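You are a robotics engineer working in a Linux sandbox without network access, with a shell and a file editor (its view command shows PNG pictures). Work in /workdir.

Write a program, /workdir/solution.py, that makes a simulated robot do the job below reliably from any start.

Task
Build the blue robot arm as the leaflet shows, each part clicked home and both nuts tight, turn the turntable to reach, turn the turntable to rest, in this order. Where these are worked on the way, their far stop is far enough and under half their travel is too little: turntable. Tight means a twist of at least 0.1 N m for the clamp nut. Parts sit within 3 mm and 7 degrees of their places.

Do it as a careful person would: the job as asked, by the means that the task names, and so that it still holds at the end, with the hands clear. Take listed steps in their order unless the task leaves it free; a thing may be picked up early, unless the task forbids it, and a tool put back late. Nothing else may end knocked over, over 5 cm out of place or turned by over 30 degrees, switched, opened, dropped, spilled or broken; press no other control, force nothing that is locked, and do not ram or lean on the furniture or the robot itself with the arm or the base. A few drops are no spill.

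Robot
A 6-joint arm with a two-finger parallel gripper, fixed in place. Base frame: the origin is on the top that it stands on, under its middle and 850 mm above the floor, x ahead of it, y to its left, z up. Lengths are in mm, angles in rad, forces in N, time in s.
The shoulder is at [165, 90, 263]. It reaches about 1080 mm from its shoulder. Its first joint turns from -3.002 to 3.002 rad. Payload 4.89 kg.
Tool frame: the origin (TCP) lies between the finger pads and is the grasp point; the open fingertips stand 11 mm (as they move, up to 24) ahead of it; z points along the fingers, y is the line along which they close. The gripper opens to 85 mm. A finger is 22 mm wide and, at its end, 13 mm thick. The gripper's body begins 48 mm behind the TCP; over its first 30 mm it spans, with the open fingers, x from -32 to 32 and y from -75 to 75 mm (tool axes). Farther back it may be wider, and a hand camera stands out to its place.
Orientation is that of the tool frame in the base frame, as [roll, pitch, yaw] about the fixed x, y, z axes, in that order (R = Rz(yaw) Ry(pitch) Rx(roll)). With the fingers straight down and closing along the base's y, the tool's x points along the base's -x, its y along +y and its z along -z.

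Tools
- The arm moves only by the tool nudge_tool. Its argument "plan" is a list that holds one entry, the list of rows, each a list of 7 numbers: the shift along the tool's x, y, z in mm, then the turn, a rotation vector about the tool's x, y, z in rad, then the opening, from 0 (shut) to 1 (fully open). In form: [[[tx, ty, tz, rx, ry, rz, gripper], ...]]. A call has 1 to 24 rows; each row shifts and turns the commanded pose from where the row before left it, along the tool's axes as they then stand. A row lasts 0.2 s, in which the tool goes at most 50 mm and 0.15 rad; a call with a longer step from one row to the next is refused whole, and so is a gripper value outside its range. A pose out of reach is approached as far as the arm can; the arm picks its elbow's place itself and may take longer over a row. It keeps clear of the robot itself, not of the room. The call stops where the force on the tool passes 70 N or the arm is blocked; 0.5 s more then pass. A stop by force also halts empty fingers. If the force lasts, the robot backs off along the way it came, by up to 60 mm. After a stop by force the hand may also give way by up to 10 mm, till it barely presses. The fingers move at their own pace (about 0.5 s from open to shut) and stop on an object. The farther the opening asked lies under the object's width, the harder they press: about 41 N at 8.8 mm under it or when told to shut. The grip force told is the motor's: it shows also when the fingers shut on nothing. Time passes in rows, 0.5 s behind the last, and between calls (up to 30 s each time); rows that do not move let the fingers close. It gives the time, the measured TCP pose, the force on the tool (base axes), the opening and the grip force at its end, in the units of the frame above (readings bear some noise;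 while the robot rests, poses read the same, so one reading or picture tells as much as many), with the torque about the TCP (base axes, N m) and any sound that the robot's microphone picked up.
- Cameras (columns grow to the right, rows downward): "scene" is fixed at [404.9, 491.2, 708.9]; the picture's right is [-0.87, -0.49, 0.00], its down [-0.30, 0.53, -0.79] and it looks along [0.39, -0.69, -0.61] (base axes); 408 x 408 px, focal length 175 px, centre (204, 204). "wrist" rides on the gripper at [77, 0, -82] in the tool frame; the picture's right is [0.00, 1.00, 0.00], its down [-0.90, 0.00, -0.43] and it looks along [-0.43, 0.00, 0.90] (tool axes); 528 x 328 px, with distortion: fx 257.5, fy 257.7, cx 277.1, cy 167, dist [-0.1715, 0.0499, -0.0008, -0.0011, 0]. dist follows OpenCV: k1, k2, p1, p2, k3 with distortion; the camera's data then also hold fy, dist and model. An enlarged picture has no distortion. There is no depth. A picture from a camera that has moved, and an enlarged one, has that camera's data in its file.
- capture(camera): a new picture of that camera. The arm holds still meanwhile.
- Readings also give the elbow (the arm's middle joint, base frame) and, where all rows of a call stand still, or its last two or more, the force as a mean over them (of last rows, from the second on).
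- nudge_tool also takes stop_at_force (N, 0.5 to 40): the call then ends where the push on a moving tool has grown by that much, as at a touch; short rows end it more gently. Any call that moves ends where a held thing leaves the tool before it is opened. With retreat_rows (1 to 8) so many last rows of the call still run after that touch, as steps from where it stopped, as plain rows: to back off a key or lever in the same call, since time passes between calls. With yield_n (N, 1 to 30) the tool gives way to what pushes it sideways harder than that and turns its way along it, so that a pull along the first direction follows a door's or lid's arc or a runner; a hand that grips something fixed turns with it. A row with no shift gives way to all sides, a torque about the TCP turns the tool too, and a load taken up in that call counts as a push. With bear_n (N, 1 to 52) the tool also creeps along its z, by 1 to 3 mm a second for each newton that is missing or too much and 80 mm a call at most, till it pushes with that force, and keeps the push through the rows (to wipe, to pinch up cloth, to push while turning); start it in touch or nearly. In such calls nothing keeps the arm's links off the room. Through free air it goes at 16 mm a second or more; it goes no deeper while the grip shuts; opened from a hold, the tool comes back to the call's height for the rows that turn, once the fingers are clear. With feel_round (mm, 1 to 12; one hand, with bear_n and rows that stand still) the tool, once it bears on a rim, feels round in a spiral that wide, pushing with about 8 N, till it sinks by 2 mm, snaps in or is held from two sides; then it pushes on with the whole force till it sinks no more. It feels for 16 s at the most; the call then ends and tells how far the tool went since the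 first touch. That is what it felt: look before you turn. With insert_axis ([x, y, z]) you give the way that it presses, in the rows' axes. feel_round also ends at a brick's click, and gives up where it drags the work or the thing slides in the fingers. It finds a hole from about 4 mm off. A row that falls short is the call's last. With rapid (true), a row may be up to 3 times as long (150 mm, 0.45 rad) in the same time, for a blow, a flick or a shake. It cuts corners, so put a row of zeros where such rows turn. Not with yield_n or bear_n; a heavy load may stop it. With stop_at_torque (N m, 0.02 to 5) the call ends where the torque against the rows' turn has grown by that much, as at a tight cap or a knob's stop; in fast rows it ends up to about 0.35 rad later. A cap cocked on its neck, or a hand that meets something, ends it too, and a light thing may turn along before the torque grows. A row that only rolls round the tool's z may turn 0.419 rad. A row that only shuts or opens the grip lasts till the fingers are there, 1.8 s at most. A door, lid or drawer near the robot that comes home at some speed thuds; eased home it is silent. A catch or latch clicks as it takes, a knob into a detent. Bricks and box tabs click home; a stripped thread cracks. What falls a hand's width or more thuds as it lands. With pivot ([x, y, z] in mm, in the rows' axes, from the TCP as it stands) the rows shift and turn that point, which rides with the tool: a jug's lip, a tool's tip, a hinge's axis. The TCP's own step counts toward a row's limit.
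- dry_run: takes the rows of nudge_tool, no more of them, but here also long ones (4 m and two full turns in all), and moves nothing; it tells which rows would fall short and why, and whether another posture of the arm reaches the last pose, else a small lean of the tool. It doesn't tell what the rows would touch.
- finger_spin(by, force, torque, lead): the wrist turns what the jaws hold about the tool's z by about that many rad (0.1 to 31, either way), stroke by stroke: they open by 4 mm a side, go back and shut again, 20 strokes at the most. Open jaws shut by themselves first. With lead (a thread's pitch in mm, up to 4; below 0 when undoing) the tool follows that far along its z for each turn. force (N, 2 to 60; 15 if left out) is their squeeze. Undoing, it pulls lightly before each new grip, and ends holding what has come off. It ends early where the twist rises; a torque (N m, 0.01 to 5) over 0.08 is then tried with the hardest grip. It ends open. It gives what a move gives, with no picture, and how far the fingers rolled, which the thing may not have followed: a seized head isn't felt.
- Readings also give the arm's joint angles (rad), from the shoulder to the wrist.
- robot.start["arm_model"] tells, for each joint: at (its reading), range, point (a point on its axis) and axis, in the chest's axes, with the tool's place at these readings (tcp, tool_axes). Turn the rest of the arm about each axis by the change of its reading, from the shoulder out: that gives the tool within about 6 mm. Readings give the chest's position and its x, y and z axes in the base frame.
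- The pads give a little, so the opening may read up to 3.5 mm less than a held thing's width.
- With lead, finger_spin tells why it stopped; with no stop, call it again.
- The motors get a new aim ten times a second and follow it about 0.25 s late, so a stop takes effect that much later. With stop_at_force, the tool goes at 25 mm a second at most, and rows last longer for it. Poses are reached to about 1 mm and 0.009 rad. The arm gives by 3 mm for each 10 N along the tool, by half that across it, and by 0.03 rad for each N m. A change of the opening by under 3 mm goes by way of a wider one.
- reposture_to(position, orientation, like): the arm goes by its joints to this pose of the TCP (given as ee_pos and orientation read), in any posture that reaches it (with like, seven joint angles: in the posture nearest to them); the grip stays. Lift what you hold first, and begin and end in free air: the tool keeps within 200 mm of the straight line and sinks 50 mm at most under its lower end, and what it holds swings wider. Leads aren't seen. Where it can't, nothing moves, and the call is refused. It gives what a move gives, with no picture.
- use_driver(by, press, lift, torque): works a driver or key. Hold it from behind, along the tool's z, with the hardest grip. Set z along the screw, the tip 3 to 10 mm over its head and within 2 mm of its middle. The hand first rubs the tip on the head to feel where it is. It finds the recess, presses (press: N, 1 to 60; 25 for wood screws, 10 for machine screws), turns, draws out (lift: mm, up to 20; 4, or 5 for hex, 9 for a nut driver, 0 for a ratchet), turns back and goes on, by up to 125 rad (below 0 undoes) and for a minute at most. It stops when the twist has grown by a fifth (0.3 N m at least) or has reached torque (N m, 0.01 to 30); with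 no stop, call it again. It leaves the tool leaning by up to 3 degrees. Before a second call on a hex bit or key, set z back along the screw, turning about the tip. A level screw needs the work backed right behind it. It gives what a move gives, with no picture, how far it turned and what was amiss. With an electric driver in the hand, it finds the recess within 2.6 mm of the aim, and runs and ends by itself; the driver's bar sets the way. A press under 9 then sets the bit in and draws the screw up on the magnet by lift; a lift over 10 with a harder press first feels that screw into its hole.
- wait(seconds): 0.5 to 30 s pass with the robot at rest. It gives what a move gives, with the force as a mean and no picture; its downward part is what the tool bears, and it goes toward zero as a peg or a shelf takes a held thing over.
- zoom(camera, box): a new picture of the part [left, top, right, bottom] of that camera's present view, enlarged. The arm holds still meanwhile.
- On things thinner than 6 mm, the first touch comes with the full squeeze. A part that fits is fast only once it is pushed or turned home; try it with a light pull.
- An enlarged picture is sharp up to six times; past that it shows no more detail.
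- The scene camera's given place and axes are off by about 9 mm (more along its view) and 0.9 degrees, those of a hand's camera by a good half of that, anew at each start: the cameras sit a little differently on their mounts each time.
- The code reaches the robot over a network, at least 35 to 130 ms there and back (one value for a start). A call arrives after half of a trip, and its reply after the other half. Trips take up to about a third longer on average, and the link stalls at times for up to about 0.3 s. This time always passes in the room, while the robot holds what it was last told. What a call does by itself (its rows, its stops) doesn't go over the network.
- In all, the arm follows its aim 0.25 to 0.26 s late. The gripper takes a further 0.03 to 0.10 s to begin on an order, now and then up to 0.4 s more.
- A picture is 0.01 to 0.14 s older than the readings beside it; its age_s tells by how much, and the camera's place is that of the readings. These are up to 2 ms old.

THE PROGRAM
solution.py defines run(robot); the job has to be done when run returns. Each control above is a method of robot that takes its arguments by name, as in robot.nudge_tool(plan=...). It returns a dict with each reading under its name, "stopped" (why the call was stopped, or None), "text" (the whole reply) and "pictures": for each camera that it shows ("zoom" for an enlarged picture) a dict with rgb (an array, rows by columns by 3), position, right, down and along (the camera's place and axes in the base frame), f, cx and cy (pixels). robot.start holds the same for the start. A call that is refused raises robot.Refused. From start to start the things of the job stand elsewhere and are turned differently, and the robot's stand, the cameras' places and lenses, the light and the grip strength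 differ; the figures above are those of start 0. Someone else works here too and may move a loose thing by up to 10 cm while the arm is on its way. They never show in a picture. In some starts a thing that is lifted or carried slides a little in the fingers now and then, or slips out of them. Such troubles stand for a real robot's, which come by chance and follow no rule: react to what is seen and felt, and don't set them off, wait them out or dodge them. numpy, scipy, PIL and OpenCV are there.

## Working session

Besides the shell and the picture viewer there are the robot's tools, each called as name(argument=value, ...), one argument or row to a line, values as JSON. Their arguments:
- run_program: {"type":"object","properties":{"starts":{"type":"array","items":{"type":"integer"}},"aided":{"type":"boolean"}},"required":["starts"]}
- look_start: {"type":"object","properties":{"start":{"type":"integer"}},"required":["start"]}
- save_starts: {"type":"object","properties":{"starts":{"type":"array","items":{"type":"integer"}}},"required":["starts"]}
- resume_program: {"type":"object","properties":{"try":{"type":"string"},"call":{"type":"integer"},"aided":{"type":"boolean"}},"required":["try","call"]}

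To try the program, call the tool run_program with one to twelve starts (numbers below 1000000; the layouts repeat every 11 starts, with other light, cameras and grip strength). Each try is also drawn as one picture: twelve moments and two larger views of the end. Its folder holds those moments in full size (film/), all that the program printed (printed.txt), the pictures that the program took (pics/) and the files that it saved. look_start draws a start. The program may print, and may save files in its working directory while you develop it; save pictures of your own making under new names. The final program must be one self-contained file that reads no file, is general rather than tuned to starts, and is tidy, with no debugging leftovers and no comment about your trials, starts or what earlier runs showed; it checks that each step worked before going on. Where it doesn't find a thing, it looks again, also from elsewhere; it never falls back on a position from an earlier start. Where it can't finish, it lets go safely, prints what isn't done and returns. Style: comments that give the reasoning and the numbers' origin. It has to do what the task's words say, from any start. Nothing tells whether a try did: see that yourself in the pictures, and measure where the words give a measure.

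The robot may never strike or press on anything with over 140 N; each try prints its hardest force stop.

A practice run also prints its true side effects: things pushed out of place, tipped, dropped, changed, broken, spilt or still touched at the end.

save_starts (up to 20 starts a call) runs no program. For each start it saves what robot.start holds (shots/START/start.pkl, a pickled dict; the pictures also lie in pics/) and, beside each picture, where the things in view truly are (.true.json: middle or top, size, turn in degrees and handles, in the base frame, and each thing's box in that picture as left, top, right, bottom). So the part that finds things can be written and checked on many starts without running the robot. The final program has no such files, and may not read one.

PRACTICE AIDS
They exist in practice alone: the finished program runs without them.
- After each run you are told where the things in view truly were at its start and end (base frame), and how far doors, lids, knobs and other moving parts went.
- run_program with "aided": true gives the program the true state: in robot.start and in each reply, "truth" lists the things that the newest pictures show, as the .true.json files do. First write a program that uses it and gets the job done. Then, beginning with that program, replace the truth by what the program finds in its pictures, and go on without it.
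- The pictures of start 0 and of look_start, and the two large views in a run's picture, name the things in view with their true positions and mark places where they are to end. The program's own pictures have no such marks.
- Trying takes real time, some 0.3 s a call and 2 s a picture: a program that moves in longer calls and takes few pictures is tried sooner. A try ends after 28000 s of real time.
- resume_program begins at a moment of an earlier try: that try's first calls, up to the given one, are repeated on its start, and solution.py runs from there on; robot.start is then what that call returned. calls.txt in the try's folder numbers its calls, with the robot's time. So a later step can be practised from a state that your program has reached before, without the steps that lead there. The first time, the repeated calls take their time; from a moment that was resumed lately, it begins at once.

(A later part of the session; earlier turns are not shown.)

```bash
cd /workdir && tail -120 runs/034_start24/log.txt | cut -c1-220
```

```text
1467      wait {} [325.9 216.8  39.4] F [4.  2.  6.5] w30.0 ['stops so far: 5, the hardest at 75 N']
1467   SETBACK it no longer lies where it did
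1467 == right clamp nut  rt 1988 cpu 449
1468      nudge_ {} [324.1 215.3  94.7] F [-1.4  0.7 -1.2] w28.7 ['heard: pop', 'stops so far: 5, the hardest at 75 N']
1470      nudge_ {} [341.8 119.9 100.2] F [-0.1  0.5  0.1] w28.7 ['stops so far: 5, the hardest at 75 N']
1472      nudge_ {} [341.4 119.5 100.1] F [ 0.   0.  -0.2] w85.1 ['stops so far: 5, the hardest at 75 N']
1473      wait {} [341.4 119.5 100.1] F [-0.2  0.  -0.7] w85.1 ['stops so far: 5, the hardest at 75 N']
1476      nudge_ {} [375.1 210.  107.9] F [-0.5 -0.5  0.7] w85.1 ['stops so far: 5, the hardest at 75 N']
1477      wait {} [375.2 209.8 107.9] F [ 0.6  0.7 -0.1] w85.1 ['stops so far: 5, the hardest at 75 N']
1477   examine 0.05 [286.9 198.2  -0.6][ -1.1   2.1 -10.5] moved 2.8 0.05 ['o107', 'o108']
1477   search 2 {'right cla': 0.31}
1477   examine 0.31 [276.5 199.9   0. ][-0.2  0.  -2.7] moved 0.0 0.01 ['o109', 'o110']
1477   take w16.7+12 tip[-5.  0. 11.] dir[-0.9  0.  -0.5] lean 60 roll 0.4 cost 15.6 PARK 
1487      nudge_ {} [375.1 209.8 107.9] F [-0.4  0.1 -0.2] w29.1 ['stops so far: 5, the hardest at 75 N']
1490      nudge_ {} [295.8 162.9  94.3] F [ 0.5 -1.1 -0.3] w29.1 ['stops so far: 5, the hardest at 75 N']
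1491      nudge_ {} [296.  162.2  50.8] F [-0.4  1.1  3. ] w29.1 ['stops so far: 6, the hardest at 75 N', 'stopped in row 2: the force on the tool passed its limit at 70 N (the readings are from after the stop); the c']
1491   SETBACK the arm stopped on its way: stopped in row 2: the force on the tool passed its limit at 70 N (the readings are from after the stop); the commanded pose is now the measured one
1492      nudge_ {} [294.9 162.8  93.5] F [-0.2  0.6  0.4] w29.1 ['stops so far: 6, the hardest at 75 N']
1496      nudge_ {} [918.8  83.9 236.9] F [-0.3 -0.4  0.2] w29.1 ['stops so far: 6, the hardest at 75 N']
1497      nudge_ {} [918.6  83.9 236.5] F [ 0.4  0.7 -0.6] w85.3 ['stops so far: 6, the hardest at 75 N']
1498      wait {} [918.6  83.9 236.5] F [ 0.  -0.5 -0.2] w85.3 ['stops so far: 6, the hardest at 75 N']
1501      nudge_ {} [869.5 330.6 234.4] F [ 0.   0.3 -0.4] w85.3 ['stops so far: 6, the hardest at 75 N']
1502      wait {} [869.5 330.5 234.4] F [0.  0.7 0.5] w85.3 ['stops so far: 6, the hardest at 75 N']
1502   track 0.54 [ 0.2 -0.   0. ][0.  0.  0.1] angle 0.1 ['o111', 'o112']
1502   sits battery pack True 0.40 0.41 [ 0.2  0.5 -0.5][2.5 0.6 0.9] 
1502   sits control board True 0.41 0.43 [ 0.3  0.2 -0.6][ 0.3  0.1 -0.3] 
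1502   sits shoulder servo True 0.44 0.45 [-0.1 -0.9 -0.4][-0.8 -0.2  0.1] 
1502   sits clamp bar True 0.57 0.56 [0.2 0.7 0.2][ 2.1  0.1 -0.3] 
1502   sits left clamp nut True 0.52 0.52 [0.2 0.2 0.1][ 2.2 -0.6 -2.3] 
1502 == right clamp nut  rt 2042 cpu 462
1510      nudge_ {} [333.1 117.5  99.1] F [1.2 0.  0.5] w85.3 ['stops so far: 6, the hardest at 75 N']
1512      wait {} [333.1 117.5  99.1] F [-0.6  0.7  0.2] w85.3 ['stops so far: 6, the hardest at 75 N']
1515      nudge_ {} [366.1 211.8 107.9] F [0.5 0.2 0.1] w85.3 ['stops so far: 6, the hardest at 75 N']
1516      wait {} [366.  211.8 107.8] F [-0.6 -0.4  0.1] w85.3 ['stops so far: 6, the hardest at 75 N']
1516   examine 0.27 [275.  201.4   0. ][-0.1  0.1 -3.9] moved 2.1 0.02 ['o113', 'o114']
1516   search 2 {'right cla': 0.27}
1525      nudge_ {} [306.5  40.5 187.1] F [0.6 1.1 0.1] w85.3 ['stops so far: 6, the hardest at 75 N']
1526      wait {} [306.7  40.5 187.1] F [-0.5  0.   0.4] w85.3 ['stops so far: 6, the hardest at 75 N']
1530      nudge_ {} [403.9 258.1 204.7] F [-0.3 -0.9  1. ] w85.3 ['stops so far: 6, the hardest at 75 N']
1531      wait {} [403.8 258.  204.8] F [-0.4 -0.2 -0.1] w85.3 ['stops so far: 6, the hardest at 75 N']
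1531   search 2 {'right cla': 0.32}
1540      nudge_ {} [335.2 124.5  99.9] F [0.6 0.8 0.3] w85.3 ['stops so far: 6, the hardest at 75 N']
1542      wait {} [335.2 124.6  99.9] F [ 0.   0.2 -0.3] w85.3 ['stops so far: 6, the hardest at 75 N']
1545      nudge_ {} [367.6 216.  106.8] F [-0.2  0.1  0.5] w85.3 ['stops so far: 6, the hardest at 75 N']
1546      wait {} [367.7 215.9 106.9] F [-0.5 -0.2  0. ] w85.3 ['stops so far: 6, the hardest at 75 N']
1546   examine 0.19 [272.9 204.   -5.5][4.1 0.1 5.8] moved 7.5 0.07 ['o115', 'o116']
1546   search 2 {'right cla': 0.25}
1546   examine 0.25 [274.1 200.4   0. ][-0.2  0.1 -5.8] moved 0.1 0.06 ['o117', 'o118']
1546   take w16.7+12 tip[ 5.  0. 11.] dir[ 0.9  0.  -0.5] lean 60 roll 0.4 cost 17.1 PARK 
1557      nudge_ {} [367.6 215.9 106.8] F [-0.3  0.2 -0.4] w29.4 ['stops so far: 6, the hardest at 75 N']
1560      nudge_ {} [291.5 161.4  92.9] F [-0.3  0.1  0.6] w29.4 ['stops so far: 6, the hardest at 75 N']
1561      nudge_ {} [291.6 161.4  50.8] F [ 0.9 -1.3  5. ] w31.2 ['stops so far: 7, the hardest at 75 N', 'stopped in row 2: the force on the tool passed its limit at 70 N (the readings are from after the stop); the c']
1561   SETBACK the arm stopped on its way: stopped in row 2: the force on the tool passed its limit at 70 N (the readings are from after the stop); the commanded pose is now the measured one
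1561 == right clamp nut  rt 2132 cpu 484
1563      nudge_ {} [290.9 162.4  95.3] F [-0.4 -0.4  0.6] w28.8 ['stops so far: 7, the hardest at 75 N']
1566      nudge_ {} [330.6 119.3 101.8] F [ 0.3 -0.4  0. ] w28.8 ['stops so far: 7, the hardest at 75 N']
1568      nudge_ {} [330.6 119.3 101.8] F [ 0.  -0.7  0.7] w85.1 ['stops so far: 7, the hardest at 75 N']
1569      wait {} [330.6 119.3 101.8] F [ 0.4 -1.1  0.2] w85.1 ['stops so far: 7, the hardest at 75 N']
1572      nudge_ {} [362.6 211.3 107.1] F [-0.2 -0.6 -1. ] w85.1 ['stops so far: 7, the hardest at 75 N']
1573      wait {} [362.6 211.3 107.2] F [-0.3  0.6 -0.5] w85.1 ['stops so far: 7, the hardest at 75 N']
1573   examine 0.27 [274.7 201.7   0. ][-0.1  0.1 -5.5] moved 1.4 0.00 ['o119', 'o120']
1573   search 2 {'right cla': 0.27}
1584      nudge_ {} [304.5  41.2 186.9] F [-0.5  0.6 -0.3] w85.1 ['stops so far: 7, the hardest at 75 N']
1585      wait {} [304.5  41.3 186.8] F [0.6 0.3 0.7] w85.1 ['stops so far: 7, the hardest at 75 N']
1589      nudge_ {} [401.4 258.6 204. ] F [ 0.8  0.1 -0.5] w85.1 ['stops so far: 7, the hardest at 75 N']
1590      wait {} [401.1 258.5 204. ] F [0.2 0.2 0. ] w85.1 ['stops so far: 7, the hardest at 75 N']
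1590   search 2 {'right cla': 0.29}
1600      nudge_ {} [336.6 129.4  95.4] F [-0.7 -0.4  0.8] w85.1 ['stops so far: 7, the hardest at 75 N']
1601      wait {} [336.5 129.6  95.5] F [ 0.  -0.1  0.1] w85.1 ['stops so far: 7, the hardest at 75 N']
1605      nudge_ {} [368.4 222.3 102.7] F [ 0.8  0.2 -0.1] w85.1 ['stops so far: 7, the hardest at 75 N']
1606      wait {} [368.3 222.2 102.7] F [-0.3 -0.8 -0.2] w85.1 ['stops so far: 7, the hardest at 75 N']
1606   examine 0.20 [274.4 207.   -8.4][-0.  -8.5 83.1] moved 7.0 1.03 ['o121', 'o122']
1606   search 2 {'right cla': 0.26}
1606   examine 0.25 [272.3 201.2   0. ][-0.  -0.1  0.2] moved 0.2 0.11 ['o123', 'o124']
1606   take w16.7+12 tip[-5.  0. 11.] dir[-0.9  0.  -0.5] lean 60 roll 0.1 cost 17.1 PARK 
1616      nudge_ {} [368.3 222.2 102.7] F [0.1 0.2 0.1] w28.7 ['stops so far: 7, the hardest at 75 N']
1619      nudge_ {} [313.4 190.7  94.3] F [ 0.2  0.1 -0.2] w28.7 ['stops so far: 7, the hardest at 75 N']
1620      nudge_ {} [313.3 190.   51. ] F [ 0.9 -0.8  3.3] w28.7 ['stops so far: 8, the hardest at 75 N', 'stopped in row 2: the force on the tool passed its limit at 70 N (the readings are from after the stop); the c']
1620   SETBACK the arm stopped on its way: stopped in row 2: the force on the tool passed its limit at 70 N (the readings are from after the stop); the commanded pose is now the measured one
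1620 == right clamp nut  rt 2235 cpu 508
1621      nudge_ {} [313.  189.6  94.5] F [ 0.1  0.  -0.3] w28.7 ['stops so far: 8, the hardest at 75 N']
1624      nudge_ {} [328.  121.2 100.3] F [-0.6 -0.1  0.6] w28.7 ['stops so far: 8, the hardest at 75 N']
1625      nudge_ {} [328.  121.2 100.2] F [0.3 0.2 0.6] w85.5 ['stops so far: 8, the hardest at 75 N']
1626      wait {} [328.  121.2 100.2] F [ 0.4 -0.8  1. ] w85.5 ['stops so far: 8, the hardest at 75 N']
1629      nudge_ {} [362.4 212.  107. ] F [0.  0.5 0.4] w84.6 ['stops so far: 8, the hardest at 75 N']
1630      wait {} [362.3 212.  107.1] F [-0.2 -0.3 -0.5] w85.2 ['stops so far: 8, the hardest at 75 N']
1630   examine 0.26 [274.4 202.2   0. ][0.1 0.  1.1] moved 2.2 0.02 ['o125', 'o126']
1630   search 2 {'right cla': 0.27}
1642      nudge_ {} [303.   42.9 187. ] F [-0.7 -0.3 -0.6] w85.2 ['stops so far: 8, the hardest at 75 N']
1643      wait {} [303.2  42.9 187. ] F [-1.1 -0.2  0.4] w85.2 ['stops so far: 8, the hardest at 75 N']
1647      nudge_ {} [398.4 259.6 203.3] F [-0.4 -0.2  1.1] w85.2 ['stops so far: 8, the hardest at 75 N']
1648      wait {} [398.3 259.5 203.4] F [-0.8 -0.2  0.5] w85.2 ['stops so far: 8, the hardest at 75 N']
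1648   search 2 {'right cla': 0.32}
1659      nudge_ {} [333.1 126.2 100.6] F [-0.4  0.3  0.4] w85.2 ['stops so far: 8, the hardest at 75 N']
1660      wait {} [333.1 126.3 100.8] F [-0.6  0.1 -0.3] w85.2 ['stops so far: 8, the hardest at 75 N']
1664      nudge_ {} [366.3 217.5 105.8] F [-0.8 -0.7  0.1] w85.2 ['stops so far: 8, the hardest at 75 N']
1665      wait {} [366.3 217.4 105.9] F [-0.1 -0.4 -0.1] w85.2 ['stops so far: 8, the hardest at 75 N']
1665   examine 0.20 [272.9 205.   -6.2][ 3.6 -0.9  6.3] moved 7.7 0.07 ['o127', 'o128']
1665   search 2 {'right cla': 0.26}
1665   examine 0.27 [273.4 201.3   0. ][ 0.1  0.1 -4. ] moved 0.2 0.05 ['o129', 'o130']
1665   take w16.7+12 tip[6. 0. 8.] dir[ 0.5  0.  -0.9] lean 30 roll -0.1 cost 17.4 PARK 
1676      nudge_ {} [366.3 217.4 105.8] F [-0.3  0.9 -0.1] w28.8 ['stops so far: 8, the hardest at 75 N']
1679      nudge_ {} [292.5 211.5  96.5] F [ 1.2 -0.8 -0.7] w28.8 ['stops so far: 8, the hardest at 75 N']
1680      nudge_ {} [294.1 210.5  85.9] F [-0.2 -0.8  4.5] w28.3 ['stops so far: 9, the hardest at 75 N', 'stopped in row 1: the force on the tool passed its limit at 70 N (the readings are from after the stop); the c']
1680   SETBACK the arm stopped on its way: stopped in row 1: the force on the tool passed its limit at 70 N (the readings are from after the stop); the commanded pose is now the measured one
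1680 GIVING UP Traceback (most recent call last):
  File "solution.py", line 2479, in run
    try: job.do()
         ~~~~~~^^
  File "solution.py", line 2394, in do
    self.build()
    ~~~~~~~~~~^^
  File "solution.py", line 2344, in build
    raise Stuck(f"the {part.name} could not be put in")
<run_path>.Stuck: the right clamp nut could not be put in

1681      nudge_ {} [293.8 210.4  95.1] F [-0.1  0.9 -0.1] w28.9 ['stops so far: 9, the hardest at 75 N']
1685      nudge_ {} [603.2  -1.9 322. ] F [-0.6 -1.1  0.6] w28.9 ['stops so far: 9, the hardest at 75 N']
1686      nudge_ {} [603.2  -1.9 321.9] F [-0.4 -0.3  0.2] w85.3 ['stops so far: 9, the hardest at 75 N']
1686 END rt 2340 cpu 535
```

```bash
cd /workdir && grep -n -v "nudge_ {}\|wait {}" runs/034_start24/log.txt | cut -c1-200 | sed -n '/DROP/,$p' | head -150; ls runs/034_start24 | head -5; ls runs/034_start24/film
```

```text
35: 281   DROP shoulder servo 14/14 [869.9 207.6 112.8] -> [([866.0, 201.0, 94.0], -7.0, 16)]
36: 281   SETBACK it slipped out of the fingers
37: 281 == shoulder servo  rt 347 cpu 100
38: 289   examine 0.19 [866.2 211.   66.9][-1.5  8.7 -6.3] moved 4.1 0.18 ['o17', 'o18']
39: 289   search 2 {'shoulder ': 0.22}
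40: 289   examine 0.45 [861.7 207.6  74.7][-1.9 15.9 -7. ] moved 1.7 0.14 ['o19', 'o20']
41: 289   take w36.7+23 tip[19.  0. 16.] dir[ 0.3  0.  -1. ] lean 2 roll -0.1 cost 9.2 seat twist 0.35
42: 328   SETBACK the fingers shut to 42 mm on it, not to 37
43: 328 == shoulder servo  rt 422 cpu 129
44: 335   examine 0.14 [860.4 201.9  75.9][ 0.2 18.1 15.1] moved 2.4 0.06 ['o21', 'o22']
45: 335   search 2 {'shoulder ': 0.25}
46: 335   examine 0.47 [862.1 205.5  74.8][-1.9 15.8 -7.5] moved 1.2 0.13 ['o23', 'o24']
47: 335   take w36.7+23 tip[19.  0. 16.] dir[ 0.3  0.  -1. ] lean 2 roll -0.1 cost 15.2 seat twist 0.35
48: 377   SETBACK the fingers shut to 42 mm on it, not to 37
49: 377 == shoulder servo  rt 494 cpu 158
50: 384   examine 0.15 [862.2 198.8  75.9][-4.8 14.  12.9] moved 2.9 0.06 ['o25', 'o26']
51: 384   search 2 {'shoulder ': 0.29}
52: 384   examine 0.48 [862.3 203.1  74.5][-2.  15.8 -8.3] moved 1.4 0.07 ['o27', 'o28']
53: 384   take w39.5+12 tip[ 0. 12. 23.] dir[ 0.   0.9 -0.5] lean 59 roll 1.5 cost 41.0 PARK 
54: 423   holds w40.3 44N [0.  0.  0.3][0.  0.2 0. ]
55: 423   parking [787.1  -8.4   8. ][ 0.  0. 30.] [787.1  -8.4   8. ][ 0.  0. 30.]
56: 428   regard 0.24 0.50 drift 0.2 [-0.6  0.4 -0.4][-0.9 -0.1 -0.1] 
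57: 430      nudge_ {'stop_at_force': 3} h=-61.3 F [ 0.5 -0.6  0.7] w40.3 ['stopped in row 10: force']
58: 433 == shoulder servo  rt 568 cpu 185
59: 442   examine 0.50 [789.5  -8.8   8.1][ 0.   0.2 29.1] moved 2.4 0.02 ['o29', 'o30']
60: 442   take w36.7+12 tip[15.  0. 13.] dir[ 0.  0. -1.] lean 0 roll -0.7 cost 25.5 seat 
61: 459   holds w38.2 44N [0.3 0.  0.2][ 0. -0.  0.]
62: 467   regard 0.37 0.54 drift 0.1 [0.2 0.5 0.3][ 0.5 -0.4  0.1] 
63: 467   track 0.68 [-0.3 -1.1  0. ][0. 0. 0.] angle 0.0 ['o31']
64: 473      nudge_ {'stop_at_force': 4} h=9.4 F [-1.2 -0.1  0.3] w38.2 ['stopped in row 4: force']
65: 476      nudge_ {'bear_n': 10} h=0.8 F [-0.5 -0.8 -0.9] w38.2 ['the tool went since the first touch: [0.7, 0.0, -8.3]', 'heard: snap', 'stopped in row 3: it sank and bears again, or is held from t
66: 476   home True [-0.6 -0.2  0.8][-0.3  1.6 -0.3]
67: 479   sits shoulder servo True 0.57 0.55 [-0.2 -0.2  0.3][-0.9 -0.3  0.1] ['o32']
68: 479 == clamp bar  rt 614 cpu 193
69: 490   examine 0.69 [ 447.8 -100.8    0.1][  0.2  -0.1 175. ] moved 0.5 0.00 ['o33', 'o34']
70: 490   take w15.9+12 tip[0. 0. 3.] dir[ 0.  0. -1.] lean 0 roll -0.5 cost 1.5 seat 
71: 506   holds w16.0 44N [-0.1  0.  -0.2][ 0. -0.  0.]
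72: 515   DROP clamp bar 19/19 [870.5 220.2 121.2] -> [([869.0, 221.0, 93.0], 0.0, 0)]
73: 515   SETBACK it slipped out of the fingers
74: 515 == clamp bar  rt 644 cpu 196
75: 521   examine 0.51 [869.4 221.5  89.2][ 1.9  0.2 -0.1] moved 0.4 0.03 ['o35', 'o36']
76: 521   take w15.9+12 tip[0. 0. 5.] dir[0. 0. 1.] lean 2 roll 0.1 cost 2.7 seat 
77: 540   holds w15.9 44N [-0.1  0.  -0.2][0.  0.1 0. ]
78: 541   regard 0.44 0.59 drift 1.2 [0.1 0.6 0.1][ 0.1  0.3 -0. ] 
79: 541   track 0.57 [0.1 0.3 0. ][0.  0.  0.1] angle 0.2 ['o37']
80: 548      nudge_ {'stop_at_force': 4} h=0.8 F [0.3 0.8 1.2] w15.9 ['stopped in row 10: force']
81: 548   home True [0.  0.7 8.6][180.   -0.2   0.2]
82: 552   sits clamp bar True 0.55 0.56 [-0.   0.6  0.8][0.1 1.1 0.2] ['o38']
83: 552 == left clamp nut  rt 687 cpu 202
84: 561   examine 0.48 [934. -22.   8.][ 1.7 -2.5 97.5] moved 1.3 0.22 ['o39', 'o40']
85: 561   take w16.7+12 tip[0. 0. 5.] dir[ 0.  0. -1.] lean 3 roll 1.0 cost 2.6 seat 
86: 576   holds w16.6 43N [-0.2  0.   0.3][ 0.  -0.1  0. ]
87: 585   regard 0.17 0.52 drift 0.2 [-0.3  0.3 -1.8][-0.1  0.2 -0. ] SLIP
88: 585   track 0.57 [0.3 0.2 0. ][0.  0.  0.4] angle 0.6 ['o41']
89: 592      nudge_ {'stop_at_force': 3} h=6.7 F [-1.6  0.1  0. ] w16.6 ['stopped in row 4: force']
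90: 595      nudge_ {'bear_n': 5} h=6.7 F [-0.1 -0.4 -0.2] w16.6 ['the tool went since the first touch: [-0.4, -0.5, 0.0]', 'stopped in row 3: it sank and bears again, or is held from two sides']
91: 654      finger {} [834.4 221.  128.5] F [ 0.5 -0.8  0.5] w25.8 ['fingers rolled: 18.151', 'strokes: 7']
92: 732      finger {} [834.5 221.  126.6] F [0.9 0.6 0. ] w25.8 ['fingers rolled: 19.286', 'strokes: 9', 'stopped: the twist at the wrist rose to the torque asked for']
93: 746      finger {} [834.7 220.8 126.5] F [ 0.3 -0.8 -0.8] w25.8 ['fingers rolled: 0.489', 'strokes: 2', 'stopped: the twist at the wrist rose to the torque asked for']
95: 754   sits left clamp nut True 0.61 0.62 [-1.1  0.4  0.3][ 1.5  2.1 -0.6] ['o42']
96: 754 == right clamp nut  rt 945 cpu 207
97: 764   examine 0.64 [ 592.9 -107.7   -0. ][0.1 0.  3.2] moved 0.5 0.08 ['o43', 'o44']
98: 764   take w16.7+12 tip[0. 0. 5.] dir[ 0.  0. -1.] lean 0 roll 0.8 cost 2.6 seat 
99: 782   holds w17.0 43N [-0.1  0.   0.4][ 0.  -0.1  0. ]
101: 791   DROP right clamp nut 19/19 [903.8 221.6 122.7] -> [([834.0, 221.0, 104.0], 104.0, 0), ([967.0, 198.0, 34.0], 78.0, 90)]
102: 791   SETBACK it slipped out of the fingers
103: 791 == right clamp nut  rt 979 cpu 210
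104: 798   examine 0.09 [909.  221.4  97.2][ 3.4 -4.9 -0.6] moved 4.7 0.11 ['o45', 'o46']
105: 798   search 2 {'right cla': 0.31}
106: 798   examine 0.33 [974.8 193.    9.8][ 0.1  0.2 -1. ] moved 0.3 0.01 ['o47', 'o48']
107: 806   examine 0.07 [971.3 191.4   9.8][-0.1  0.  -3.6] moved 3.9 0.05 ['o49', 'o50']
108: 806   search 2 {'right cla': 0.23}
109: 806   examine 0.24 [976.9 212.2   5.9][-5.  -4.1  7.2] moved 0.2 0.07 ['o51', 'o52']
110: 820   search 2 {'right cla': 0.39}
111: 829   examine 0.08 [970.5 191.4  10. ][ 0.  -0.4 -3.4] moved 4.2 0.05 ['o53', 'o54']
112: 829   search 2 {'right cla': 0.24}
113: 829   examine 0.25 [976.7 212.2   6.1][-5.7 -4.2  7. ] moved 0.3 0.05 ['o55', 'o56']
114: 862   search 9 {'right cla': 0.34}
115: 883   examine 0.18 [973.9 199.    9.8][  0.1   0.2 154.3] moved 3.4 0.51 ['o57', 'o58']
116: 883   search 2 {'right cla': 0.23}
117: 883   examine 0.20 [973.8 209.2   9.8][   0.1   -0.1 -141.3] moved 0.8 0.52 ['o59', 'o60']
118: 965   search 23 {'right cla': 0.47}
119: 980   examine 0.07 [301.  192.7  -1.1][  2.3 -17.   10.1] moved 4.1 0.11 ['o61', 'o62']
120: 980   search 2 {'right cla': 0.28}
121: 980   examine 0.28 [294.8 206.    0. ][-0.1 -0.1 -2.2] moved 0.1 0.03 ['o63', 'o64']
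122: 992   examine 0.24 [294.8 203.3   0. ][ 0.1  0.2 -2.7] moved 2.7 0.01 ['o65', 'o66']
123: 992   search 2 {'right cla': 0.28}
124: 992   examine 0.24 [294.8 203.3   0. ][ 0.1 -0.1 19.9] moved 0.5 0.14 ['o67', 'o68']
125:1009   search 2 {'right cla': 0.3}
126:1026   examine 0.26 [294.9 204.2   0. ][0.1 0.1 1.7] moved 4.6 0.07 ['o69', 'o70']
127:1026   search 2 {'right cla': 0.26}
128:1026   take w16.7+12 tip[6. 0. 8.] dir[ 0.5  0.  -0.9] lean 30 roll -0.0 cost 12.9 PARK 
130:1042   SETBACK the arm stopped on its way: stopped in row 1: the force on the tool passed its limit at 70 N (the readings are from after the stop); the commanded pose is now the measured one
131:1042 == right clamp nut  rt 1326 cpu 287
139:1052   examine 0.27 [295.1 203.5   0. ][-0.1  0.   0.9] moved 0.7 0.01 ['o71', 'o72']
140:1052   search 2 {'right cla': 0.26}
145:1066   search 2 {'right cla': 0.29}
150:1081   examine 0.29 [295.3 204.3   0. ][0.  0.1 4.4] moved 4.6 0.02 ['o73', 'o74']
151:1081   search 2 {'right cla': 0.28}
152:1081   take w16.7+12 tip[-6.  0.  8.] dir[-0.5  0.  -0.9] lean 30 roll 0.1 cost 12.9 PARK 
156:1093   SETBACK the arm stopped on its way: stopped in row 1: the force on the tool passed its limit at 70 N (the readings are from after the stop); the commanded pose is now the measured one
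157:1093 == right clamp nut  rt 1404 cpu 305
165:1103   examine 0.24 [294.7 203.3   0. ][-0.1 -0.1  2.3] moved 1.2 0.04 ['o75', 'o76']
166:1103   search 2 {'right cla': 0.25}
171:1118   search 2 {'right cla': 0.3}
176:1132   examine 0.26 [295.  203.8   0. ][-0.1 -0.1  2.1] moved 4.0 0.07 ['o77', 'o78']
177:1132   search 2 {'right cla': 0.27}
178:1132   take w16.7+12 tip[6. 0. 8.] dir[ 0.5  0.  -0.9] lean 30 roll 0.3 cost 14.4 PARK 
182:1144   SETBACK the arm stopped on its way: stopped in row 1: the force on the tool passed its limit at 70 N (the readings are from after the stop); the commanded pose is now the measured one
183:1144 == right clamp nut  rt 1479 cpu 324
191:1154   examine 0.24 [294.7 203.6   0. ][0.1 0.1 0.9] moved 0.3 0.02 ['o79', 'o80']
192:1154   search 2 {'right cla': 0.27}
193:1154   examine 0.24 [294.8 203.5   0. ][-0.1  0.1 53.2] moved 0.3 0.01 ['o81', 'o82']
198:1170   search 2 {'right cla': 0.29}
203:1186   examine 0.26 [294.7 203.7   0. ][ 0.   0.  -1.5] moved 3.9 0.06 ['o83', 'o84']
204:1186   search 2 {'right cla': 0.26}
205:1186   take w16.7+12 tip[-6.  0.  8.] dir[-0.5  0.  -0.9] lean 30 roll 0.0 cost 14.4 PARK 
209:1199   SETBACK the arm stopped on its way: stopped in row 1: the force on the tool passed its limit at 70 N (the readings are from after the stop); the commanded pose is now the measured one
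210:1199 == right clamp nut  rt 1559 cpu 345
218:1210   examine 0.25 [294.7 203.3   0. ][ 0.1 -0.1 -0.9] moved 0.5 0.01 ['o85', 'o86']
219:1210   search 2 {'right cla': 0.25}
224:1224   search 2 {'right cla': 0.31}
229:1239   examine 0.28 [294.6 203.7   0. ][ 0.1 -0.   0.8] moved 3.5 0.03 ['o87', 'o88']
230:1239   search 2 {'right cla': 0.28}
231:1239   take w16.7+12 tip[ 5.  0. 11.] dir[ 0.9  0.  -0.5] lean 60 roll -0.0 cost 15.6 PARK 
236:1254   SETBACK it no longer lies where it did
237:1254 == right clamp nut  rt 1645 cpu 365
245:1265   examine 0.06 [295.2 199.4   1.4][-2.5  3.2  1.1] moved 4.4 0.07 ['o89', 'o90']
246:1265   search 2 {'right cla': 0.28}
247:1265   examine 0.27 [287.1 204.    0. ][ 0.1  0.2 -2.7] moved 0.1 0.03 ['o91', 'o92']
252:1282   search 2 {'right cla': 0.29}
257:1299   examine 0.29 [285.9 200.1   0. ][0.1 0.1 9.3] moved 2.9 0.06 ['o93', 'o94']
258:1299   search 2 {'right cla': 0.29}
259:1299   take w16.7+12 tip[ 5.  0. 11.] dir[ 0.9  0.  -0.5] lean 60 roll 0.2 cost 15.6 PARK 
264:1313   SETBACK it no longer lies where it did
265:1313 == right clamp nut  rt 1737 cpu 389
272:1324   examine 0.28 [286.  200.2   0. ][0.  0.  9.1] moved 0.1 0.00 ['o95', 'o96']
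273:1324   search 2 {'right cla': 0.28}
274:1324   take w16.7+12 tip[ 5.  0. 11.] dir[ 0.9  0.  -0.5] lean 60 roll 0.1 cost 15.6 PARK 
279:1336   SETBACK it no longer lies where it did
280:1336 == right clamp nut  rt 1768 cpu 396
287:1347   examine 0.28 [285.7 200.5   0. ][ 0.  -0.1  9.2] moved 0.4 0.00 ['o97', 'o98']
288:1347   search 2 {'right cla': 0.27}
293:1363   search 2 {'right cla': 0.3}
298:1380   examine 0.29 [285.1 200.7   0. ][ 0.2 -0.2  8.9] moved 4.1 0.04 ['o99', 'o100']
299:1380   search 2 {'right cla': 0.29}
300:1380   take w16.7+12 tip[ 5.  0. 11.] dir[ 0.9  0.  -0.5] lean 60 roll -0.0 cost 15.6 PARK 
304:1396   SETBACK the arm stopped on its way: stopped in row 2: the force on the tool passed its limit at 75 N (the readings are from after the stop); the commanded pose is now the measured one
311:1406   track 0.58 [-1.1  0.2  0. ][0. 0. 0.] angle 0.1 ['o101', 'o102']
312:1406   sits battery pack True 0.41 0.43 [ 0.1  0.6 -0.5][2.5 0.7 1.1] 
calls.txt
film
film.png
log.txt
o001.jpg
00_0s.png
01_45s.png
02_107s.png
03_152s.png
04_222s.png
05_319s.png
06_543s.png
07_838s.png
08_1093s.png
09_1293s.png
10_1510s.png
11_1686s.png
```

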